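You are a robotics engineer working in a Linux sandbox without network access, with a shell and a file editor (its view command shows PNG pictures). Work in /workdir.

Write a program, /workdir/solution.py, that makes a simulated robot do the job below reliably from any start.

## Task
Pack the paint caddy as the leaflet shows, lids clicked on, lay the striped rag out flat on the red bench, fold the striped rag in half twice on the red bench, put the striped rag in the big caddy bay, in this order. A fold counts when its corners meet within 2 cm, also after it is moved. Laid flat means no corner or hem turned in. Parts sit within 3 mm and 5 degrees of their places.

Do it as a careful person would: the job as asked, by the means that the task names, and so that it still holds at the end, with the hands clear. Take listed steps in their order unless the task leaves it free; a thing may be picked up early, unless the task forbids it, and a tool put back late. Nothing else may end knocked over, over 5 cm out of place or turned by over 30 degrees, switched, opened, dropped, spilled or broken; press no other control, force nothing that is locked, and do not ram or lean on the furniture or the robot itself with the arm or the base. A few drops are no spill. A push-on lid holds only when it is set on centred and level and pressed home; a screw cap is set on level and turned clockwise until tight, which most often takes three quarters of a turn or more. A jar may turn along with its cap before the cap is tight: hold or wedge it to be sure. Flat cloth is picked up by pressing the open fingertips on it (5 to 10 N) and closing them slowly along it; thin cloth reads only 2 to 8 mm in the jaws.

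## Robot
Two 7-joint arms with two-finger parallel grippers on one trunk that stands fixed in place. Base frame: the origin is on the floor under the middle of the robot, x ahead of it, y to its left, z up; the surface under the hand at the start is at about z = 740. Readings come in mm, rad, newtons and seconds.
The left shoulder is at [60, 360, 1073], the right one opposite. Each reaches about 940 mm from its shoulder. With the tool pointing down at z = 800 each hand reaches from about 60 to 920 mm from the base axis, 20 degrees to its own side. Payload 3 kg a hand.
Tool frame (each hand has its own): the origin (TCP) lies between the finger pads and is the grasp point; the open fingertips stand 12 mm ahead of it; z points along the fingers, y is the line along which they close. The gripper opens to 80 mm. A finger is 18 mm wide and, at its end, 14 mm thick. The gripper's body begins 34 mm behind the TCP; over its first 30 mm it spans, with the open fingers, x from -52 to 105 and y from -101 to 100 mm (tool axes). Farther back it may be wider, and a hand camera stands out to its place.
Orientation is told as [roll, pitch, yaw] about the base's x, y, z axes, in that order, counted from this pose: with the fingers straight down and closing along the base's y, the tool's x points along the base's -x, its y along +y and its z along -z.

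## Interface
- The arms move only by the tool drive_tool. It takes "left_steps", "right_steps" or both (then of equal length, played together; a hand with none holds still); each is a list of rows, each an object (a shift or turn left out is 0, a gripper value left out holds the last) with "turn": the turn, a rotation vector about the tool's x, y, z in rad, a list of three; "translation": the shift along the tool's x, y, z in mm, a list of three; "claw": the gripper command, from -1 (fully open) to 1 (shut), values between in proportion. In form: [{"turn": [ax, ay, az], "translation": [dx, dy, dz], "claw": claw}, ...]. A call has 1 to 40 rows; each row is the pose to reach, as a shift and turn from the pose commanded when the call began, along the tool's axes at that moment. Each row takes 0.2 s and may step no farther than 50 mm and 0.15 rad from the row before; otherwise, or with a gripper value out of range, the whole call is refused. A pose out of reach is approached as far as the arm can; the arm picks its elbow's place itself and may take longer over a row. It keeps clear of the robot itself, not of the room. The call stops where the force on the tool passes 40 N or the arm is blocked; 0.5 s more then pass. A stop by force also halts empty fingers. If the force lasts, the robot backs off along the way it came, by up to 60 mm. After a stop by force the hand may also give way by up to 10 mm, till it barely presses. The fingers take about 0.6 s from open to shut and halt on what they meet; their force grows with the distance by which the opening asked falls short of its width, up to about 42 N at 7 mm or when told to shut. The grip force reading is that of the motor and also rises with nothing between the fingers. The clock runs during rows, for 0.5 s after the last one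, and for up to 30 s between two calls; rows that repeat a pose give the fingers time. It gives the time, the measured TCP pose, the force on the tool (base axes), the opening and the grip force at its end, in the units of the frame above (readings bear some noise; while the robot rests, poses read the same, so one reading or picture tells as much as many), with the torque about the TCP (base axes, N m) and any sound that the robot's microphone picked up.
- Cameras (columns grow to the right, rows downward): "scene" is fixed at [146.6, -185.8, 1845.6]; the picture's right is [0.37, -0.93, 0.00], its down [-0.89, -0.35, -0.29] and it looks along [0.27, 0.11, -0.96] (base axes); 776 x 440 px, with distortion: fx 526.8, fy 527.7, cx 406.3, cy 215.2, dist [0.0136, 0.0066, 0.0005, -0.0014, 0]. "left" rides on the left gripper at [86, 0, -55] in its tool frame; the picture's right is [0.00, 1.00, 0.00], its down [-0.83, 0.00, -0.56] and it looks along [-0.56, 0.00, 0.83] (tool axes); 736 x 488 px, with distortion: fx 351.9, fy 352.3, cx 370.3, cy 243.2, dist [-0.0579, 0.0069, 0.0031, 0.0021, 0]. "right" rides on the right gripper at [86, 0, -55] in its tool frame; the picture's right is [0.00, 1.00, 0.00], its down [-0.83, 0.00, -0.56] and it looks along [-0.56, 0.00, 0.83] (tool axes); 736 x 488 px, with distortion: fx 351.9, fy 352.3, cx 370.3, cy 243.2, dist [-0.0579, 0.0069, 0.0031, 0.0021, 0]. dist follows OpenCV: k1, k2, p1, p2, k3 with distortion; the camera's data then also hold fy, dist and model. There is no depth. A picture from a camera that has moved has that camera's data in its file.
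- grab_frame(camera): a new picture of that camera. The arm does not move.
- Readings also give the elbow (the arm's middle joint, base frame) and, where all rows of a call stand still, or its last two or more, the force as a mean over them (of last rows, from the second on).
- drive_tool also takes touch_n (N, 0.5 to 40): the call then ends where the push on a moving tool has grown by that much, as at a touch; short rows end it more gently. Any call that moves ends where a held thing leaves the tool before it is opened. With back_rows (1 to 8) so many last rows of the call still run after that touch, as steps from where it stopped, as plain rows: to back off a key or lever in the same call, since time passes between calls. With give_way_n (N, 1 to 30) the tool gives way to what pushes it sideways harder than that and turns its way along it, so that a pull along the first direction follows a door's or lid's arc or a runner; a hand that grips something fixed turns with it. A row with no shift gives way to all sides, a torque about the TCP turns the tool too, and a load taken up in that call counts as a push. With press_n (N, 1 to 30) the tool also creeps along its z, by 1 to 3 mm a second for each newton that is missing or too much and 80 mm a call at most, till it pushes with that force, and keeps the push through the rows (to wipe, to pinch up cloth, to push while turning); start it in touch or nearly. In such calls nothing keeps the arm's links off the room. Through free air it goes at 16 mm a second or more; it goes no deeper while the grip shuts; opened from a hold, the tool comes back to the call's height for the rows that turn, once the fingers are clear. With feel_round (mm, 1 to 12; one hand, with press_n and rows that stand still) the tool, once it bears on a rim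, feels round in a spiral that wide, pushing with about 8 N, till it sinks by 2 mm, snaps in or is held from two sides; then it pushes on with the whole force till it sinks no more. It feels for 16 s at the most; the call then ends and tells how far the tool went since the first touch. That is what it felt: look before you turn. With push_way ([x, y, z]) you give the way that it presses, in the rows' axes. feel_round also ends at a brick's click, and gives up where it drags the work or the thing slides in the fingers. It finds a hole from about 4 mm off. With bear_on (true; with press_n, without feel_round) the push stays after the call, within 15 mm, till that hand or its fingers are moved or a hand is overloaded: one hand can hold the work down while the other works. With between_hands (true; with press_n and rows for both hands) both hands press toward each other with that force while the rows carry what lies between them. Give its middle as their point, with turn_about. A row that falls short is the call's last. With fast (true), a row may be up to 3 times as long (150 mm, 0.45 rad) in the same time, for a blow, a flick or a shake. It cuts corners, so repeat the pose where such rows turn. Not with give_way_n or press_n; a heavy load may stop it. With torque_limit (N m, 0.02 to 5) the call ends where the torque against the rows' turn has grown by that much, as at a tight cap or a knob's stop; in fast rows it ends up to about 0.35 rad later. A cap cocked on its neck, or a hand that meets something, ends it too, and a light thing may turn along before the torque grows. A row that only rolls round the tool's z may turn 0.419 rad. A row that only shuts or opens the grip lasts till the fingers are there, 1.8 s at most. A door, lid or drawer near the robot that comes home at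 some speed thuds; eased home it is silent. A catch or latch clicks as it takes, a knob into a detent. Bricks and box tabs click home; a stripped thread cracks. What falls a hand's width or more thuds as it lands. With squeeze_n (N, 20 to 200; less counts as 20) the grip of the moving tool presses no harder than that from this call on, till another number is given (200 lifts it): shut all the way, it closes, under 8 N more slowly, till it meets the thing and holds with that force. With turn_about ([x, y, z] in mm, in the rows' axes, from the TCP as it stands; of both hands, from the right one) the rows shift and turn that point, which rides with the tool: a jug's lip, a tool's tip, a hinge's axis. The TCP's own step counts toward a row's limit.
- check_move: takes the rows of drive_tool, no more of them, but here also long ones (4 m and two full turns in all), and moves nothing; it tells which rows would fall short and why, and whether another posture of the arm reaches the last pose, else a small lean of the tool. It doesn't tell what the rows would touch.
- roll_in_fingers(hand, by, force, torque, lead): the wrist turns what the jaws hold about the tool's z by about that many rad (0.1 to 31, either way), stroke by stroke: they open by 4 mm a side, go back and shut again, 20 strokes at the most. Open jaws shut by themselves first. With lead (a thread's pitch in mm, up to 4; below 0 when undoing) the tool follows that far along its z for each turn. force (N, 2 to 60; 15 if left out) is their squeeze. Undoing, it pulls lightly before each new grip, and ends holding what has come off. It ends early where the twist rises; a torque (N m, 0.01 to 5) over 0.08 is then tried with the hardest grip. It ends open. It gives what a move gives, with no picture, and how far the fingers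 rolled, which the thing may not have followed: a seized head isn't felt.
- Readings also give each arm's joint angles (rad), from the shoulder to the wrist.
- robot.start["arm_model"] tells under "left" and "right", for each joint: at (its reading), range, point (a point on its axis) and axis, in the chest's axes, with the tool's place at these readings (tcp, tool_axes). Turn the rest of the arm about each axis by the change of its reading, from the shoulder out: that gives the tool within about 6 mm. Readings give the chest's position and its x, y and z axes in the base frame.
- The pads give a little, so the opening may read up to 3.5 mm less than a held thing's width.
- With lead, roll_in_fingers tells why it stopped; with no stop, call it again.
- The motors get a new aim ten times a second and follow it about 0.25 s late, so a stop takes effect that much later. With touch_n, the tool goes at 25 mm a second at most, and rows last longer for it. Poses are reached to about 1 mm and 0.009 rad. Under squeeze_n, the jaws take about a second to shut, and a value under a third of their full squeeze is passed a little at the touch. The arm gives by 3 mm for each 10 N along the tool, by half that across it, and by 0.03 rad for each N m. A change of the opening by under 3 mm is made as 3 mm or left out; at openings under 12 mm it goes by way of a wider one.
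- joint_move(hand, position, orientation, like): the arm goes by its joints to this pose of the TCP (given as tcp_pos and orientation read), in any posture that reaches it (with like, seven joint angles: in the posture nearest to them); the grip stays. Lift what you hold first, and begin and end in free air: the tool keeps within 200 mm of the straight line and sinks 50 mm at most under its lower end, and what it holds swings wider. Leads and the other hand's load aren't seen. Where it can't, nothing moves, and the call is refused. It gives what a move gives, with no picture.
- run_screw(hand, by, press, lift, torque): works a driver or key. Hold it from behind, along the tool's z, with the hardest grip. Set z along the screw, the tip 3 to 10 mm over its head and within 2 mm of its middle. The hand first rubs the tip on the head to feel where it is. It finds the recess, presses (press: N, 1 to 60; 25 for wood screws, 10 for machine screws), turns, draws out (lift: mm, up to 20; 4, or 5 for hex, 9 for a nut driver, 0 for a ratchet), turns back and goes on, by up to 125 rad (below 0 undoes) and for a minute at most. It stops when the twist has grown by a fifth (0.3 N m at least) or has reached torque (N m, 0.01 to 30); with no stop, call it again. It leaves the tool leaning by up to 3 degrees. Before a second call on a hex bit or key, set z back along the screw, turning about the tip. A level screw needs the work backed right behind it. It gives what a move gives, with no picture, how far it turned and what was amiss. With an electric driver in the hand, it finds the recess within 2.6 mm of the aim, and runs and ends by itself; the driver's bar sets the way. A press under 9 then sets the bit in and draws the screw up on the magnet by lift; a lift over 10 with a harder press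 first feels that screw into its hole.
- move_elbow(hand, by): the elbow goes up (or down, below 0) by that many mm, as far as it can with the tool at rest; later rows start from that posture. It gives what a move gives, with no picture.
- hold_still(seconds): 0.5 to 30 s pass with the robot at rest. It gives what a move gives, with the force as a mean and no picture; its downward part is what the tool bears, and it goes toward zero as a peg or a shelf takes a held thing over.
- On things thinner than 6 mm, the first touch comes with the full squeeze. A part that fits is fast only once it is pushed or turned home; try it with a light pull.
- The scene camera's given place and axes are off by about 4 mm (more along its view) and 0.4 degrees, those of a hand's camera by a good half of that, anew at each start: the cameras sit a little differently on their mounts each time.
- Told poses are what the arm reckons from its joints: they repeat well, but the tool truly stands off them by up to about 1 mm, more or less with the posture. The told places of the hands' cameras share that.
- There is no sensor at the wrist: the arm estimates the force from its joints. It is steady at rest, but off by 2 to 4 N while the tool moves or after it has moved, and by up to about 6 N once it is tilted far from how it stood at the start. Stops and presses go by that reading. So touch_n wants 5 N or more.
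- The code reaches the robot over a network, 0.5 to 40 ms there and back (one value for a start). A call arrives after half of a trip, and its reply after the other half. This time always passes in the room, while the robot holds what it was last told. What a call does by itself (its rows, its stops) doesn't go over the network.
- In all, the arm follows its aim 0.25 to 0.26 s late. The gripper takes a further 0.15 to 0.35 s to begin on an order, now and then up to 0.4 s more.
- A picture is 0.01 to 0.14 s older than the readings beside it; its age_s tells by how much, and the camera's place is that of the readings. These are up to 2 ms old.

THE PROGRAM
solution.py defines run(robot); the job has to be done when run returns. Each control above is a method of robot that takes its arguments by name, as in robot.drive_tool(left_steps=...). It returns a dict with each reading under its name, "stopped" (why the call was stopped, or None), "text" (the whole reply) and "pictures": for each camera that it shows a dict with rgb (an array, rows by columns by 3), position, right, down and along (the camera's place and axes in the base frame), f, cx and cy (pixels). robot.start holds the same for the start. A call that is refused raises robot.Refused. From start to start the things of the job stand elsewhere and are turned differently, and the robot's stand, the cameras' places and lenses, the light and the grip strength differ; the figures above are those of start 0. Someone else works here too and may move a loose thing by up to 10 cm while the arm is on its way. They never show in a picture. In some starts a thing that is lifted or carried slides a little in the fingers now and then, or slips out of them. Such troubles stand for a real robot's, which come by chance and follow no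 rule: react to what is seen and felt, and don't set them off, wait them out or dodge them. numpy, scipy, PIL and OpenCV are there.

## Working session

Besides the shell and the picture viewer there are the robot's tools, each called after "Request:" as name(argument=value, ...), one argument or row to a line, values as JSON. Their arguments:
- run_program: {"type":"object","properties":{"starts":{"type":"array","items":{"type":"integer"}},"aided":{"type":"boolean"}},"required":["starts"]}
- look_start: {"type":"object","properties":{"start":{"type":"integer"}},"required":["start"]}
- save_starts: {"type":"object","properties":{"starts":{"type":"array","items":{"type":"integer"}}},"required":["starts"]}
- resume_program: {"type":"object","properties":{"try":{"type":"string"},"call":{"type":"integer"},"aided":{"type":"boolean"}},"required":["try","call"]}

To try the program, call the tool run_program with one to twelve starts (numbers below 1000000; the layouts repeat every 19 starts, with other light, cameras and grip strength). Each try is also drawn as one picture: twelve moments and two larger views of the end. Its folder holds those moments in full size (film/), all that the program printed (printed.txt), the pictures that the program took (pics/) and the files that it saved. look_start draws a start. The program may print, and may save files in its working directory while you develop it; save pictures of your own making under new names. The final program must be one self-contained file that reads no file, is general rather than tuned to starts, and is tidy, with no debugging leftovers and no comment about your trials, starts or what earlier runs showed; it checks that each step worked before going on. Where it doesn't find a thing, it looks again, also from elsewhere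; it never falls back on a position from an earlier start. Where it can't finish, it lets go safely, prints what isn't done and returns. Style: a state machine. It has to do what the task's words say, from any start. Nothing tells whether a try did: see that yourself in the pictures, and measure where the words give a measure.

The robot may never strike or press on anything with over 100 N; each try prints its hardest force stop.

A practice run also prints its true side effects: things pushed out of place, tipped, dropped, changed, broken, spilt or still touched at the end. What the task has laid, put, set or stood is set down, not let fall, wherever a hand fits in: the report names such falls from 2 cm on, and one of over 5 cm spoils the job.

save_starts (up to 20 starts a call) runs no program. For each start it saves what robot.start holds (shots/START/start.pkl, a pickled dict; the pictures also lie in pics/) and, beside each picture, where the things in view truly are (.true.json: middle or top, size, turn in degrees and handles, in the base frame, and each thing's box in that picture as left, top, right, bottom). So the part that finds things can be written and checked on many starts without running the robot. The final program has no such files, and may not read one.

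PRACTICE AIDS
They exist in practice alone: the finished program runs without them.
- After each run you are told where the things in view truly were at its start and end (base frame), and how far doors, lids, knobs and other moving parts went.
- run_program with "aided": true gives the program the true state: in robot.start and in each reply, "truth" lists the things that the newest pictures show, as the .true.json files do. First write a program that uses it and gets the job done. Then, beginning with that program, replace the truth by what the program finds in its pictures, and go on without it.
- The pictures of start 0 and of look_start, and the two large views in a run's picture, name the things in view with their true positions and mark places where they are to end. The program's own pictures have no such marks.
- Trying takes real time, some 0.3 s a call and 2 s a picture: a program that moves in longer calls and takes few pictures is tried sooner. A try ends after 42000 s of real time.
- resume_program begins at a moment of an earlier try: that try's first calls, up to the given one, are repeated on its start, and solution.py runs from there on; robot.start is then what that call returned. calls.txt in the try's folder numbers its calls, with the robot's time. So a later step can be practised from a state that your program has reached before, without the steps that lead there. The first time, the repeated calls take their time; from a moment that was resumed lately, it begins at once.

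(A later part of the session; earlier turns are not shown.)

```bash
cd /workdir; sed -n 520,660p parts/50_rag.py; cat parts/45_cloth.py; cat parts/90_main.py
```

```text
    def stroke_hem(self, lane, grips, inset, onward):
        """Stroke outward over both corners of a hem that has just been laid down, press them, and draw them on."""
        arms, height, outer = self.arms, PINCH_Z + 4.5 * self.folds, widened(grips, 2 * (inset - 16))
        self.follow(along(widened(outer, -30), lane, -1, [(70, height + 55, 0), (70, height, 0)])
                    + along(outer, lane, -1, [(12, height, 0), (12, height - 3 * self.folds, 0)]), speed=70, opening=0)
        arms.jaws(HANDS, [0] * 3, press_n=5)
        if onward:
            self.follow([shifted(arms.aim, np.zeros(3), at(-onward * heading(lane[2]), 0))], speed=60, press_n=5)
        self.follow([shifted(arms.aim, np.zeros(3), 75 * UP)], speed=120)

    def dab(self, hand, place):
        """Press the shut fingertips on the cloth below a place, and rise again."""
        arms = self.arms
        arms.move(hand, place + 45 * UP, opening=0)
        arms.move(hand, place, speed=60)
        arms.jaws([hand], [0] * 3, press_n=5)
        arms.move(hand, place + 60 * UP, speed=90)

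    def uncurl_rag(self):
        """The top corner stays curled from the fold; a slight ridge, raised beside it and pressed flat, turns it down."""
        arms, self.smoothed = self.arms, 1
        hem = between(self.corners[0], self.corners[3])
        corner, inward = subframe(at(self.corners[3], hem[2]), 0, -16), at(heading(hem[2]), 0)
        poses = self.pinch_pose("left", placed(corner, (34, 0)), hem[2] - math.pi / 2, (0.1, 0.0, 0.2, -0.1, 0.3))
        if poses:
            self.approach(poses, 36)
            self.press_on(shifted(poses, np.zeros(3), 3 * UP), 36, 6)
            place, axes = arms.aim["left"]
            gaps = [36] * 3 + [*np.linspace(36, 22, 4), 22, 22, 22]
            arms.play({"left": [(place + inward * (36 - lag) / 2, poses["left"][1], gap)
                                for gap, lag in zip(gaps, [36, *gaps])]}, press_n=6)
            arms.move("left", arms.aim["left"][0] + 50 * UP, speed=60)
            self.dab("left", poses["left"][0] + 2 * UP)
        return State.READ_RAG

    def slide(self, hand, ground, start, goal):
        """Press the spread fingertips on the folded rag and slide it from one frame to another."""
        arms = self.arms
        place, axes = shifted(alone(hand), start, UP * (ground + 23))[hand]
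        self.site.go(hand, place + 40 * UP, axes, opening=JAW)
        arms.move(hand, place, touch_n=10)
        arms.jaws([hand], [JAW] * 3, press_n=6)
        low = arms.aim[hand][0][2]
        self.follow([shifted(alone(hand), start + share * (goal - start), UP * low) for share in (0.5, 1.0)],
                    speed=60, spin=0.5, press_n=6)
        arms.move(hand, arms.aim[hand][0] + 70 * UP, speed=90)

    def turn_rag(self):
        """Slide the folded rag round till its crease faces the big bay."""
        goal = subframe(self.site.caddy, 0, STOW_PATH[0][0] + 99, -math.pi / 2)
        self.slide("left", BENCH_Z, subframe(between(*self.corners[1:3]), -RAG_SHORT / 4 - 3, 0), goal)
        self.spot, self.yaw = goal[:2], goal[2]
        return State.READ_RAG

    def take_crease(self, frame):
        """Pinch the crease on a frame's x axis and raise it; tells how far it reaches beyond the fingers.

        A crease that lies flat slips under the outer finger, wholly or in part; it is then taken farther in.
        """
        arms, inward = self.arms, heading(frame[2] + math.pi / 2)
        for hold, opening, tilt, least in CREASE_GRIPS:
            poses = shifted(alone("right"), frame, (0, hold - opening / 2, PINCH_Z + 3))
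            self.approach(poses, opening)
            self.pinch(tilted(poses, inward, tilt), opening, inward, check=False)
            low = arms.aim["right"][0]
            arms.move("right", at(low, STOW_PATH[0][1] + 4), speed=60)
            if arms.width("right") > least:
                return hold / 2
            arms.move("right", low + 3 * UP, speed=60)
            self.let_go(20, [30 * UP])
        raise Setback("the rag's crease is not in the hand")

    def stow_rag(self):
        """Draw the folded rag by its crease over the caddy's side, so that its layers never hang free."""
        site, arms = self.site, self.arms
        frame = subframe(between(self.corners[1], self.corners[2]), 0, 0, math.pi / 2)
        if abs(wrap(frame[2] - site.caddy[2])) > 0.15 or abs(within(site.caddy, frame[:2])[0]) > 25:
            return State.TURN_RAG
        site.find_caddy_from_above()
        beyond = self.take_crease(frame)
        start = within(site.caddy, arms.aim["right"][0])[1] - beyond
        self.follow([shifted(alone("right", roll), site.caddy, (0, y + beyond, z))
                     for y, z, roll in STOW_PATH if y < start - 20], speed=70)
        self.check_hold()
        onward = at(heading(site.caddy[2] - math.pi / 2), 0)
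        arms.move("right", arms.aim["right"][0] + 4 * onward - 9 * UP, touch_n=8)
        self.slides = 0
        self.let_go(20, [3 * onward + 15 * UP, 10 * onward + 50 * UP])
        self.dab("right", at(placed(site.caddy, (0, STOW_PATH[-1][0] + 2 * beyond)), CADDY_FLOOR + 21))
        return State.CHECK_BAY

    def centre_rag(self):
        """Slide the folded rag off the bay's walls."""
        caddy, corners = self.site.caddy, self.corners
        start = between(corners[1:3].mean(axis=0), corners[[0, 3]].mean(axis=0))
        self.slides += 1
        self.slide("right", CADDY_FLOOR, subframe(start, 0, 8), subframe(caddy, BAY_MIDDLE[0], BAY_MIDDLE[1] + 8))
        return State.CHECK_BAY

    def check_bay(self):
        """The rag has to lie within the bay, folded as it was; else it is taken out to be done again."""
        site = self.site
        middle, self.yaw = self.part_in_bay(), site.caddy[2] - math.pi / 2
        if middle is None:
            raise Setback("the rag is not in the big bay")
        if self.folds == 2:
            neat = self.is_neat()
            room = (BAY_HALF - abs(within(site.caddy, self.outline.points) - BAY_MIDDLE)).min()
            if -30 < room < 4 and self.slides < 2:
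                return State.CENTRE_RAG
            if neat and room > -6:
                self.done = 4
                return State.DONE
        self.done = self.folds = 0
        spot = BAY_MIDDLE + np.clip(within(site.caddy, middle) - BAY_MIDDLE, (-90, 0), (90, 40))
        poses = shifted(alone("right"), site.caddy, at(spot, CADDY_FLOOR + 22))
        self.approach(poses, 60)
        self.pinch(poses, 60)
        self.arms.move("right", self.arms.aim["right"][0] + 300 * UP, speed=120)
        self.set_aside()
        return State.READ_RAG

    def recover(self):
        """After a setback: put the rag down if it is still held, rise clear and look for it anew."""
        site, arms = self.site, self.arms
        keep = [hand for hand in site.busy if self.holds(hand) and arms.place(hand)[2] > BENCH_Z + 70][:1]
        free, site.busy = [hand for hand in site.busy if hand not in keep], keep
        if free:
            arms.jaws(free, [HEM_OPENING])
        site.retreat()
        for hand in keep:
            try:
                site.go(OTHER[hand], *PARKING[OTHER[hand]])
                self.set_aside()
            except Setback:
                arms.move(hand, at(arms.aim[hand][0], BENCH_Z + 45), touch_n=6)
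                self.let_go()
            site.retreat()
        self.spot = None
        return State.READ_RAG


# ---------------------------------------------------------------- seeing the rag

RAG_LONG, RAG_SHORT, STRIPE_PITCH = 429.0, 292.0, 47.2
QUADRANTS = np.array([(-1, -1), (1, -1), (1, 1), (-1, 1)])


def tint(colours, channel):
    """How far red outweighs another channel."""
    return (colours[..., 0] - colours[..., channel]) / (colours[..., 0] + colours[..., channel] + 1e-3)


def handy(yaw):
    """Of a frame's yaw and its opposite, the one at which the hands can work on its y axis without crossing."""
    return wrap(yaw + math.pi / 4, math.pi) - math.pi / 4


class Outline:
    """The rag's shape from above: of the cells that look like cloth, the patch with the most stripes."""

    def __init__(self, grid, cloth, blue, shown):
        blobs, count = ndimage.label(ndimage.binary_opening(cloth & shown, np.ones((2, 2))))
        striped = ndimage.sum_labels(blue & (blobs > 0), blobs, np.arange(count + 1)) * grid.cell ** 2
        if striped.max() < 150:
            raise Setback("the rag is not to be seen")
        self.grid = grid
        self.mask = ndimage.binary_fill_holes(blobs == striped.argmax())
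        self.blue = blue & self.mask
        contours = cv2.findContours(self.mask.astype(np.uint8), cv2.RETR_EXTERNAL, cv2.CHAIN_APPROX_NONE)[0]
        cells = tuple(max(contours, key=len)[:, 0, ::-1].T)
        self.points = grid.xy[cells]
        self.cut = ndimage.binary_dilation(~shown, iterations=3)[cells]
        self.middle = grid.xy[self.mask].mean(axis=0)
        self.area = self.mask.sum() * grid.cell ** 2
        slope_x, slope_y = np.gradient(cv2.GaussianBlur(self.blue.astype(np.float32), (0, 0), 1.5))
        self.grain = (slope_x + 1j * slope_y) ** 2

    def corners(self, yaw=None):
        """Where its four straightened sides meet, in the order of QUADRANTS for a frame at about this yaw.

        Without a yaw, the frame's x runs along the longer sides.
        """
        middle, size, degrees = cv2.minAreaRect(self.points.astype(np.float32))
        turn = math.radians(degrees) + (math.pi / 2 if size[0] < size[1] else 0.0)
        turn = handy(turn) if yaw is None else yaw + wrap(turn - yaw, math.pi / 2)
        lines = []
        for angle in turn + np.arange(-2, 2) * math.pi / 2:
            out, along = within(np.array([*middle, angle]), self.points).T
            side = (out > out.max() - 30) & (abs(along) < 0.85 * along.max())
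            slope, offset = least_squares(lambda line: line[0] * along[side] + line[1] - out[side] if side.any() else 0,
                                          (0.0, out.max() - 3), loss="soft_l1").x
            normal = heading(angle) - np.clip(slope, -0.3, 0.3) * heading(angle + math.pi / 2)
            lines.append([*normal, normal @ middle + offset + self.grid.cell / 2])
        meeting = np.stack([lines, np.roll(lines, -1, axis=0)], axis=1)
        return np.linalg.solve(meeting[..., :2], meeting[..., 2:])[..., 0]

    def gaps(self, spots):
        """How far the outline stays from each of these spots."""
        return np.linalg.norm(self.points - spots[:, None], axis=2).min(axis=1)

    def near(self, spot, reach):
        return np.linalg.norm(self.grid.xy - spot, axis=2) < reach

    def inward(self, tip):
        return unit(self.grid.xy[self.mask & self.near(tip, 45)].mean(axis=0) - tip)

    def tips(self):
        """Where the outline comes to a point, those most like a corner first."""
        disc = cv2.getStructuringElement(cv2.MORPH_ELLIPSE, (int(22 / self.grid.cell) * 2 + 1,) * 2).astype(np.float32)
        filled = self.grid.read(cv2.filter2D(self.mask.astype(np.float32), -1, disc / disc.sum()), self.points)
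        pointed = (filled == ndimage.minimum_filter1d(filled, 31, mode="wrap")) & (filled < 0.47)
        pointed &= ~ndimage.maximum_filter1d(self.cut, 9, mode="wrap")
        merit = np.linalg.norm(self.points - self.middle, axis=1) / 1500 - filled
        return self.points[pointed][np.argsort(-merit[pointed])]

    def stripes(self, spot, reach):
        """The direction of the stripes near a spot; they run along the rag's long sides."""
        return heading(np.angle(self.grain[self.near(spot, reach)].sum()) / 2 + math.pi / 2)

    def hems(self, suspect):
        """The long edges that lie open from tip to tip, the cleanest first, and one at a suspect place later.

        Each is given as its right tip, its left tip, and the way it faces along the x of the frame between them.
        A long edge runs with the stripes beside it; with no hem turned in, it also keeps their spacing.
        """
        found, slopes = [], np.arange(-0.2, 0.201, 0.005)
        cells, grain, blue = self.grid.xy[self.mask], self.grain[self.mask], self.blue[self.mask]
        for right, left in itertools.combinations(sorted(self.tips(), key=lambda tip: tip @ (0.35, 1)), 2):
            frame, length = between(right, left), norm(left - right)
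            way = -math.copysign(1, within(frame, self.middle)[0])
            out, along = (within(frame, cells) * (way, 1)).T
            close, beside = (-65 < out) & (out < 0), blue & (-105 < out) & (out < -12)
            if not -95 < length - RAG_LONG < 25 or (close & blue).sum() * self.grid.cell ** 2 < 500 or not beside.any():
                continue
            parallel = (grain[close].sum() * np.exp(-2j * frame[2])).real / abs(grain[close]).sum()
            waves = np.exp(2j * math.pi * (out[beside] + 3 - slopes[:, None] * along[beside]) / STRIPE_PITCH).mean(axis=1)
            best = abs(waves).argmax()
            astray = max(abs(np.angle(waves[best])) * STRIPE_PITCH / math.pi, abs(slopes[best]) * length)
            cost = astray + abs(length - RAG_LONG) / 4 + 8 * (norm(frame[:2] - suspect) < 80)
            if parallel > 0.75:
                found.append((cost - 40 * abs(waves[best]) - 200 * parallel, right, left, way))
        return [hem[1:] for hem in sorted(found, key=lambda hem: hem[0])]

    def wanting(self, right, left, way, corners):
        """Bare spots, or corners, that a flat rag with this long edge would reach, each with its outward way."""
        frame = between(right, left)
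        along = within(frame, self.points)[:, 1]
        frame = subframe(frame, -way * (RAG_SHORT / 2 - 2), (along.max() + along.min()) / 2)
        rim = np.array([spot for spot in patch(-1, 1, -1, 1, 4, 6) if abs(spot).max() == 1])
        spots = placed(frame, rim * (RAG_SHORT / 2 - 3, RAG_LONG - np.ptp(along) / 2))
        bare = (self.gaps(spots) > 9) & ~self.grid.read(self.mask, spots) | corners & (abs(rim).min(axis=1) == 1)
        return [(spot, heading(frame[2] + bearing(np.trunc(side)))) for spot, side in zip(spots[bare], rim[bare])]

    def pattern(self, frame, reach):
        """A pattern, in this frame, by which to find again the part of the outline near the frame's y axis."""
        local = within(frame, self.grid.xy)
        depth = ndimage.distance_transform_edt(self.mask) + ndimage.distance_transform_edt(~self.mask)
        band = (depth * self.grid.cell < 9) & (abs(local[..., 0]) < reach)
        return [(local[band & self.mask][::7], NOT_BARE, 1.0), (local[band & ~self.mask][::7], votes(BARE), 1.0)]


def side_lengths(corners):
    """Lengths of the two sides along x, and of the two along y."""
    return np.linalg.norm(np.roll(corners, -1, axis=0) - corners, axis=1).reshape(2, 2).T


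def between(right, left):
    """The frame midway between two spots whose y axis runs from the first to the second."""
    return np.array([*(right + left)[:2] / 2, wrap(bearing(left - right) - math.pi / 2)])


def subframe(frame, x, y, yaw=0.0):
    return np.array([*placed(frame, (x, y)), frame[2] + yaw])


def rag_on_bench(site, views):
    grid = Grid(site.bench, 640, 2.0)
    cells = grid.level(BENCH_Z + 3)
    seen = np.array([view.classes_at(cells) for view in views])
    redness = np.array([tint(view.colours_at(cells), 1) for view in views])
    shown = (seen != HIDDEN) & site.on_bench(cells, 8)
    if not np.isin(seen[shown], BARE).any():
        raise Setback("the bench is not to be seen")
    bare = shown & (redness > 0.58 * np.median(redness[shown & np.isin(seen, BARE)]))
    return Outline(grid, ~bare.any(axis=0), (seen == BLUE).any(axis=0), shown.any(axis=0))


def rag_in_bay(site, view):
    grid = Grid(placed(site.caddy, BAY_MIDDLE), 260, 1.5)
    cells = grid.level(CADDY_FLOOR + 5)
    seen, warmth = view.classes_at(cells), tint(view.colours_at(cells), 2)
    rim = placed(site.caddy, [[at(BAY_MIDDLE + xy, CADDY_TOP) for xy in border(*(BAY_HALF + 3), 20)]])
    shown = (seen != HIDDEN) & (within(site.caddy, grid.xy)[..., 1] > BAY_MIDDLE[1] - BAY_HALF[1] - 10)
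    return Outline(grid, warmth < 0.72 * np.median(tint(view.colours_at(rim), 2)), seen == BLUE, shown)


# ---------------------------------------------------------------- the job

RAG_STEPS = ("laid out flat", "folded once", "folded twice", "in the big bay")
MOST_SETBACKS, MOST_STEPS = 40, 400


def run_states(robot, steps, state):
    """Go from state to state till one is reached that is not among these steps."""
    setbacks = 0
    for _ in range(MOST_STEPS):
        if state not in steps:
            return state
        try:
            state = steps[state]()
        except (Setback, robot.Refused) as trouble:
            print(f"Setback in {state.name}: {trouble}")
            setbacks += 1
            state = State.RECOVER if setbacks < MOST_SETBACKS else State.GIVE_UP
    return State.GIVE_UP


def give_up(robot, packer, folder):
    """Put down what is held, take the hands away and tell what is left undone."""
    for step in (packer.let_go, folder.recover):
        try:
            step()
        except (Setback, robot.Refused) as trouble:
            print(f"Setback while letting go: {trouble}")
    undone = [f"the {title(name)} is not in its place" for name in PARTS if name not in packer.site.packed]
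    undone += [f"the rag is not {step}" for step in RAG_STEPS[folder.done:]]
    print("Not done: " + "; ".join(undone) + ".")


def run(robot):
    site = Workplace(robot)
    packer, folder = Packer(site), Folder(site)
    packing = {State.SURVEY: packer.survey, State.CHOOSE: packer.choose, State.SEARCH: packer.search,
               State.NUDGE: packer.nudge, State.PICK: packer.pick, State.SET_DOWN: packer.set_down,
               State.SEAT_POT: packer.seat_pot, State.FIT_LID: packer.fit_lid, State.LAY_BRUSH: packer.lay_brush,
               State.TRIM_BRUSH: packer.trim_brush, State.CHECK_CADDY: packer.check_caddy,
               State.RECOVER: packer.recover}
    folding = {State.READ_RAG: folder.read_rag, State.HANG_RAG: folder.hang_rag, State.SPAN_RAG: folder.span_rag,
               State.SPREAD_RAG: folder.spread_rag, State.SMOOTH_RAG: folder.smooth_rag,
               State.FOLD_ONCE: folder.fold_over, State.FOLD_TWICE: folder.fold_over,
               State.UNCURL_RAG: folder.uncurl_rag, State.TURN_RAG: folder.turn_rag, State.STOW_RAG: folder.stow_rag,
               State.CENTRE_RAG: folder.centre_rag, State.CHECK_BAY: folder.check_bay, State.RECOVER: folder.recover}
    state = run_states(robot, packing, State.SURVEY)
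    state = run_states(robot, folding, state)
    if state is State.DONE:
        print("Done: the caddy is packed, and the rag lies folded in its big bay.")
    else:
        give_up(robot, packer, folder)
```

```bash
cd /workdir; cat dev/v041.py; cat dev/x7.py; cat dev/e6.py; cat dev/build.sh; cat dev/ed.py; cat dev/t_dry.py
```

```text
CAP = 5000
_ne3 = Folder.is_neat
def closeups(f, tag, hand, c, z, stands):
    for yaw, pitch, roll, d in stands:
        axes = attitude(yaw, pitch, roll)
        f.site.look_at(hand, at(c, z), d, axes)
        print('CLOSE', tag, f.site.robot.n)
def _neat3(self):
    r = _ne3(self); t = self.site.robot.truth['striped rag']
    c = np.array(t['own_corners'], float); tag = getattr(self, 'tag', None); self.tag = None
    if self.folds == 2:
        r = np.ptp(c, axis=0).max() < 45
        if tag == 'u' and r:
            closeups(self, 'f2', 'left', c[:, :2].mean(axis=0), 745, [(-0.8, 0.9, 0, 170), (-0.8, 0.4, 0, 150), (-0.8, 0.0, 0, 150)])
            self.site.retreat()
    return r
Folder.is_neat = _neat3
_fp = fold_path
HIGH = [0]
def fold_path(half, roll):
    p = _fp(half, roll)
    if half < 180: p[1] = (p[1][0], p[1][1] + HIGH[0], p[1][2])
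    return p
_fo = Folder.fold_over
def _fold(self):
    if self.folds:
        self.cycle = getattr(self, 'cycle', self.site.robot.layout) + 1
        HIGH[0] = 16 * (self.cycle % 2); print('RAG variant high', HIGH[0])
    return _fo(self)
Folder.fold_over = _fold
_un = Folder.uncurl_rag
def _uncurl(self):
    fr = between(self.corners[0], self.corners[3])
    T(self.site, 'curled', fr, None); r = _un(self); T(self.site, 'uncurled', fr, 'left'); self.tag = 'u'
    return r
Folder.uncurl_rag = _uncurl
def bayframe(site): return subframe(site.caddy, 0, 0, -math.pi / 2)
_dab = Folder.dab
def _dab2(self, hand, place):
    if hand == 'right': T(self.site, 'laid', bayframe(self.site), 'right')
    _dab(self, hand, place)
Folder.dab = _dab2
_tc = Folder.take_crease
def _take(self, frame):
    r = _tc(self, frame); T(self.site, f'taken {r}', bayframe(self.site), 'right')
    return r
Folder.take_crease = _take
_st = Folder.stow_rag
def _stow(self):
    site = self.site
    T(site, 'staged', bayframe(site), None)
    r = _st(self)
    if r is State.CHECK_BAY: T(site, 'bay', bayframe(site), 'right')
    return r
Folder.stow_rag = _stow
_cb = Folder.check_bay
def _bay(self):
    r = _cb(self)
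    if r is State.DONE:
        site = self.site
        T(site, 'final', bayframe(site), None)
        c = np.array(site.robot.truth['striped rag']['own_corners'], float)[:, :2].mean(axis=0)
        closeups(self, 'bay', 'right', c, 750, [(0.0, 0.6, 0, 190), (0.0, 0.3, 0.3, 190), (0.0, 0.9, -0.2, 190)])
        if _tm.time() - site.robot.t0 < CAP - 1100:
            print('RAG again'); self.folds = 0
            return _cb(self)
    return r
Folder.check_bay = _bay

def T(site, tag, frame=None, cam='scene'):
    if cam: site.robot.grab_frame(camera=cam)
    t = site.robot.truth['striped rag']; c = np.array(t['own_corners'], float)
    if frame is not None: c = within(frame, c)
    print('RAG', tag, (c - (0, 0, 740)).round().astype(int).tolist(), t['lies_open'], t['top_z'] - 740, 'w', [site.arms.width(h) for h in HANDS], '#', site.robot.n)
    return c
_fa = Folder.find_again
def _find_again(self, frame, guess, reach):
    l = _fa(self, frame, guess, reach); self.last = l
    print('RAG refound', ((l - guess) * (1, 1, 57.3)).round(1).tolist()); T(self.site, 'mid', l, None)
    return l
Folder.find_again = _find_again
_lh = Folder.let_hem_go
def _lgo(self, way):
    fr = getattr(self, 'last', None)
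    T(self.site, 'over', fr, None)
    if fr is not None: print('RAG hands', [(within(fr, self.arms.place(h)) - (0, 0, 740)).round().tolist() for h in HANDS])
    _lh(self, way)
    T(self.site, 'gone', fr, 'left'); self.site.robot.grab_frame(camera='right')
Folder.let_hem_go = _lgo
_sh = Folder.stroke_hem
def _stroke(self, *a):
    _sh(self, *a); T(self.site, 'stroked', subframe(self.last, -a[-1], 0), 'left'); self.site.robot.grab_frame(camera='right'); self.last = None
Folder.stroke_hem = _stroke
_pt = Folder.pull_taut
def _pull(self, slack):
    fr = between(self.arms.aim['right'][0], self.arms.aim['left'][0]); T(self.site, f"lifted {norm(self.arms.aim['right'][0] - self.arms.aim['left'][0]) / 2:.0f}", fr, 'left')
    r = _pt(self, slack); T(self.site, f'taut {r:.0f}', fr, 'left'); self.site.robot.grab_frame(camera='right')
    return r
Folder.pull_taut = _pull
def go_on(f, state, n):
    steps = dict(FOLD_ONCE=f.fold_over, FOLD_TWICE=f.fold_over)
    for _ in range(n):
        print('==', state.name, round(_tm.time() - f.site.robot.t0), '#', f.site.robot.n)
        if state in (State.DONE, State.HANG_RAG): break
        state = (steps.get(state.name) or getattr(f, state.name.lower()))()
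_lb = Folder.left_behind
def _left(self, source):
    r = _lb(self, source); T(self.site, f'behind {r}', source, 'right')
    return r
Folder.left_behind = _left
_pi = Folder.pinch
def _pinch(self, poses, opening, anchor=(0, 0), check=True):
    _pi(self, poses, opening, anchor, check)
    if not check:
        for h in HANDS: self.site.robot.grab_frame(camera=h)
Folder.pinch = _pinch

# ---- dev hooks
_TAB = np.array([[531.0, 46.0], [640.0, 79.0], [627.0, 158.0], [654.0, 35.0], [681.0, 46.0], [681.0, 96.0], [631.0, 196.0], [688.0, 162.0], [731.0, 196.0], [631.0, 46.0], [581.0, 96.0], [581.0, 46.0], [616.0, -42.0], [669.0, 177.0], [631.0, 46.0], [731.0, 196.0], [699.0, 20.0], [679.0, 84.0], [632.0, 85.0]])
_ch = Folder.check_hold
def _check_hold(self):
    for h in self.site.busy: self.site.robot.grab_frame(camera=h)
    _ch(self)
Folder.check_hold = _check_hold
def _true(f, tag, frame=None):
    t = f.site.robot.truth.get('striped rag')
    if t:
        c = np.array(t['own_corners'], float)
        if frame is not None: c = within(frame, c)
        d = c[:, None] - c
        print('TRUE', tag, c.round().astype(int).tolist(), 'xy', round(np.linalg.norm(d[..., :2], axis=2).max()), '3d', round(np.linalg.norm(d, axis=2).max()), t['lies_open'], t['top_z'])
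_ne = Folder.is_neat
def _is_neat(self):
    r = _ne(self); o = self.outline
    print('QUAD', self.folds, r, side_lengths(self.corners).round().tolist(), o.gaps(self.corners).round().tolist(), round(o.area / side_lengths(self.corners).mean(axis=1).prod(), 3))
    if r or self.folds: _true(self, self.folds)
    return r
Folder.is_neat = _is_neat
_rs = run_states
CAP = 5200
def run_states(robot, steps, state):
    def wrap_(k, f):
        def g():
            print('==', k.name, getattr(f.__self__, 'name', ''), round(_tm.time() - robot.t0))
            if _tm.time() - robot.t0 > CAP and k.name not in ('READ_RAG', 'CHECK_BAY', 'STOW_RAG', 'UNCURL_RAG', 'TURN_RAG', 'FOLD_TWICE', 'CENTRE_RAG'): raise RuntimeError('cap')
            return f()
        return g
    if State.READ_RAG in steps: variant(robot)
    else: robot.layout = int(np.linalg.norm(_TAB - robot.truth['striped rag']['centre'][:2], axis=1).argmin()) if 'striped rag' in robot.truth else 0
    return _rs(robot, {k: wrap_(k, f) for k, f in steps.items()}, state)
def variant(robot): pass
#!/bin/bash
cd /workdir; cat parts/*.py dev/spy.py "$@" dev/tail.py > solution.py; python3 -c "import ast;ast.parse(open('/workdir/solution.py').read())" && wc -l solution.py
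class Ed:
    def __init__(s,f): s.f='/workdir/'+f; s.s=open(s.f).read()
    def rep(s,a,b):
        assert s.s.count(a)==1,(s.s.count(a),a)
        s.s=s.s.replace(a,b); return s
    def cut(s,a,b,new):
        i=s.s.index(a); j=s.s.index(b,i) if b else len(s.s); s.s=s.s[:i]+new+s.s[j:]; return s
    def save(s): open(s.f,'w').write(s.s)
from lib import *
import traceback
def layout(s):
    T={}
    for f in glob.glob(f'/workdir/shots/{s}/pics/*.true.json'):
        j=json.load(open(f)); j=j if isinstance(j,list) else j.get('things',j)
        T.update({t['name']:t for t in j})
    return T
LF=[(262,235),(232,177),(234,220),(233,207),(188,229),(259,282),(191,151),(245,240),(241,248),(166,132),(193,166),(244,255),(240,297),(216,140),(228,175),(223,160),(223,215),(205,259),(246,254)]
class Bot:
    class Refused(Exception): pass
    def __init__(s):
        s.p={h:PARKING[h] for h in HANDS}; s.w={h:80 for h in HANDS}; s.start=s.read(); s.t=0; s.worst={}; s.state=''
    def read(s,stopped=None):
        r={'stopped':stopped,'text':''}
        for h,(p,a) in s.p.items():
            r[h+'_tcp_pos']=p; r[h+'_orientation']=Rotation.from_matrix(a@FINGERS_DOWN).as_euler('xyz'); r[h+'_gripper_width']=max(s.w[h],3.5); r[h+'_joint angles']=[0,0,0,0,0,1,0]
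        return r
    def drive_tool(s,**kw):
        for h in HANDS:
            p,a=s.p[h]
            for st in kw.get(h+'_steps',[]):
                q,b=p+a@st['translation'],a@turned(st['turn'])
                assert norm(q-s.p[h][0])<=50 and norm(turn_between(b,s.p[h][1]))<=.15
                s.p[h]=q,b
                if 'claw' in st: s.w[h]=(1-st['claw'])*40
                for k,v in (('far',stretch(h,q,b)-700),('near',235-stretch(h,q,b)),('twist',100*(abs(angles(h,q,b)[1])-2.7)),('hit',-clearance(q,b,s.w[h],s.obs))):
                    if v>0: s.worst[s.state,h,k]=max(s.worst.get((s.state,h,k),0),round(v))
        s.t+=.5+.2*len(kw.get('left_steps') or kw['right_steps'])
        return s.read('the force on the tool' if kw.get('touch_n')==5 else None)
def poly(site,pts,stripe=0.0):
    g=Grid(site.bench,640,2.0); m=cv2.fillPoly(np.zeros(g.xy.shape[:2],np.uint8),[((np.array(pts)-g.origin)/2)[:,::-1].round().astype(np.int32)],1)>0
    return Outline(g,m,(g.xy@heading(stripe+math.pi/2))%48<8,m|~m)
def dry(s,verbose=False):
    T=layout(s); b=Bot(); site=Workplace(b); f=Folder(site)
    xy=lambda t:np.array(t.get('centre',t.get('top')))[:2]
    cad=xy(next(t for n,t in T.items() if n=='paint caddy')); site.caddy=at(cad,0); site.bench=at(cad+(155,275),0)
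    site.leaflet=at(cad+LF[s%19]-(0,210),0)
    site.packed=set(PARTS); site.mounts={h:np.zeros(6) for h in HANDS}; b.obs=site.obstacles()
    rag=T['striped rag']; c=np.array(rag['own_corners'])[:,:2]; f.spot=np.array(rag['centre'][:2])
    site.look=lambda h:None; site.find_caddy_from_above=lambda:site.look_at("right", at(placed(site.caddy, BAY_MIDDLE + (50, 0)), CADDY_FLOOR), 330, attitude(site.caddy[2], 0.5))
    cur=[poly(site,[c[2],c[2]-(280,0),c[2]-(300,60),c[2]-(280,120),c[2]-(40,140),c[2]-(0,90)])]; lanes=[]
    def see(hand,spot,distance):
        site.look_at(hand,at(spot+(0.2*distance,0),740),distance,attitude(0,.5))
        f.outline=cur[0]; return cur[0]
    f.see=see; dr=f.drape; chir=(-1)**(s//19+s)*CH
    def drape(frame,ways,path,size,*a,**k):
        l=dr(frame,ways,path,size,*a,**k); lanes.append(((l-site.caddy)*(1,1,57.3)).round().astype(int).tolist())
        way=-np.sign(within(l,f.spot)[0]); lanes[-1].append(int(way))
        if path is TRAIL_PATH: cur[0]=poly(site,placed(l,[(0,0),(-240,90),(-480,0),(-240,-90)]),l[2]+chir*.6); lanes.pop()
        elif path is SPAN_PATH: cur[0]=poly(site,placed(l,[(0,255),(-way*230,105),(-way*170,0),(-way*230,-105),(0,-255)]),l[2]+math.pi/2+(way*.57 if LONG else -way*.57)); lanes.pop()
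        else: d,e=size[0]-28,214; cur[0]=poly(site,placed(l,[(way*18,e),(-way*d,e),(-way*d,-e),(way*18,-e)]),l[2]+math.pi/2)
        return l
    f.drape=drape
    def fa(frame,l,reach):
        d,e=((218,146),(148,109))[f.folds]; cur[0]=poly(site,placed(l,[(0,e),(d,e),(d,-e),(0,-e)])); return l
    f.find_again=fa; f.left_behind=lambda s:False; ne=f.is_neat; f.is_neat=lambda:ne() and f.spreads>=int(os.environ.get('SP',1)); f.fold_once=f.fold_twice=f.fold_over; tu=f.turn_rag
    def turn():
        r=tu(); cur[0]=poly(site,placed(at(f.spot,f.yaw),QUADRANTS*(74,109))); return r
    f.turn_rag=turn; sh=f.stroke_hem
    def stroke(l,g,i,onward):
        sh(l,g,i,onward); d,e=((218,146),(148,109))[f.folds-1]; cur[0]=poly(site,placed(subframe(l,-onward,0),[(0,e),(d,e),(d,-e),(0,-e)])); lanes[-1].append(round(onward))
    f.stroke_hem=stroke
    pp=f.pinch_pose
    def pinch_pose(hand,spot,yaw,*a):
        r=pp(hand,spot,yaw,*a)
        if not r: print('  nopinch',b.state,hand,spot.round(),[(l,round(stretch(hand,at(spot,PINCH_Z),attitude(yaw,-l))),round(clearance(at(spot,PINCH_Z),attitude(yaw,-l),46,b.obs))) for l in (a[0] if a else (0,.15,-.15,.3,-.3))])
        return r
    f.pinch_pose=pinch_pose
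    st=State.READ_RAG; n=0
    try:
        while st is not State.CHECK_BAY and n<22:
            if verbose: print(st.name,None if f.corners is None else f.corners.round().tolist())
            b.state=st.name; n+=1; st=getattr(f,st.name.lower())()
    except Setback as e: print('  SETBACK',b.state,e)
    print(LONG,s,site.bench[:2],n,round(b.t),str(lanes).replace(' ',''),' '.join(f'{k[0][:7]}/{k[1][0]}/{k[2]}={v}' for k,v in b.worst.items()))
import lib; lib.print=lambda *a:None; lib.match_pattern=lambda v,p,z,m,*a:(m,1)
for LONG,CH in eval(os.environ.get("K","((1,1),(1,-1),(0,1))")):
    for s in map(int,sys.argv[1:] or range(19)): dry(s,'V' in os.environ)
```

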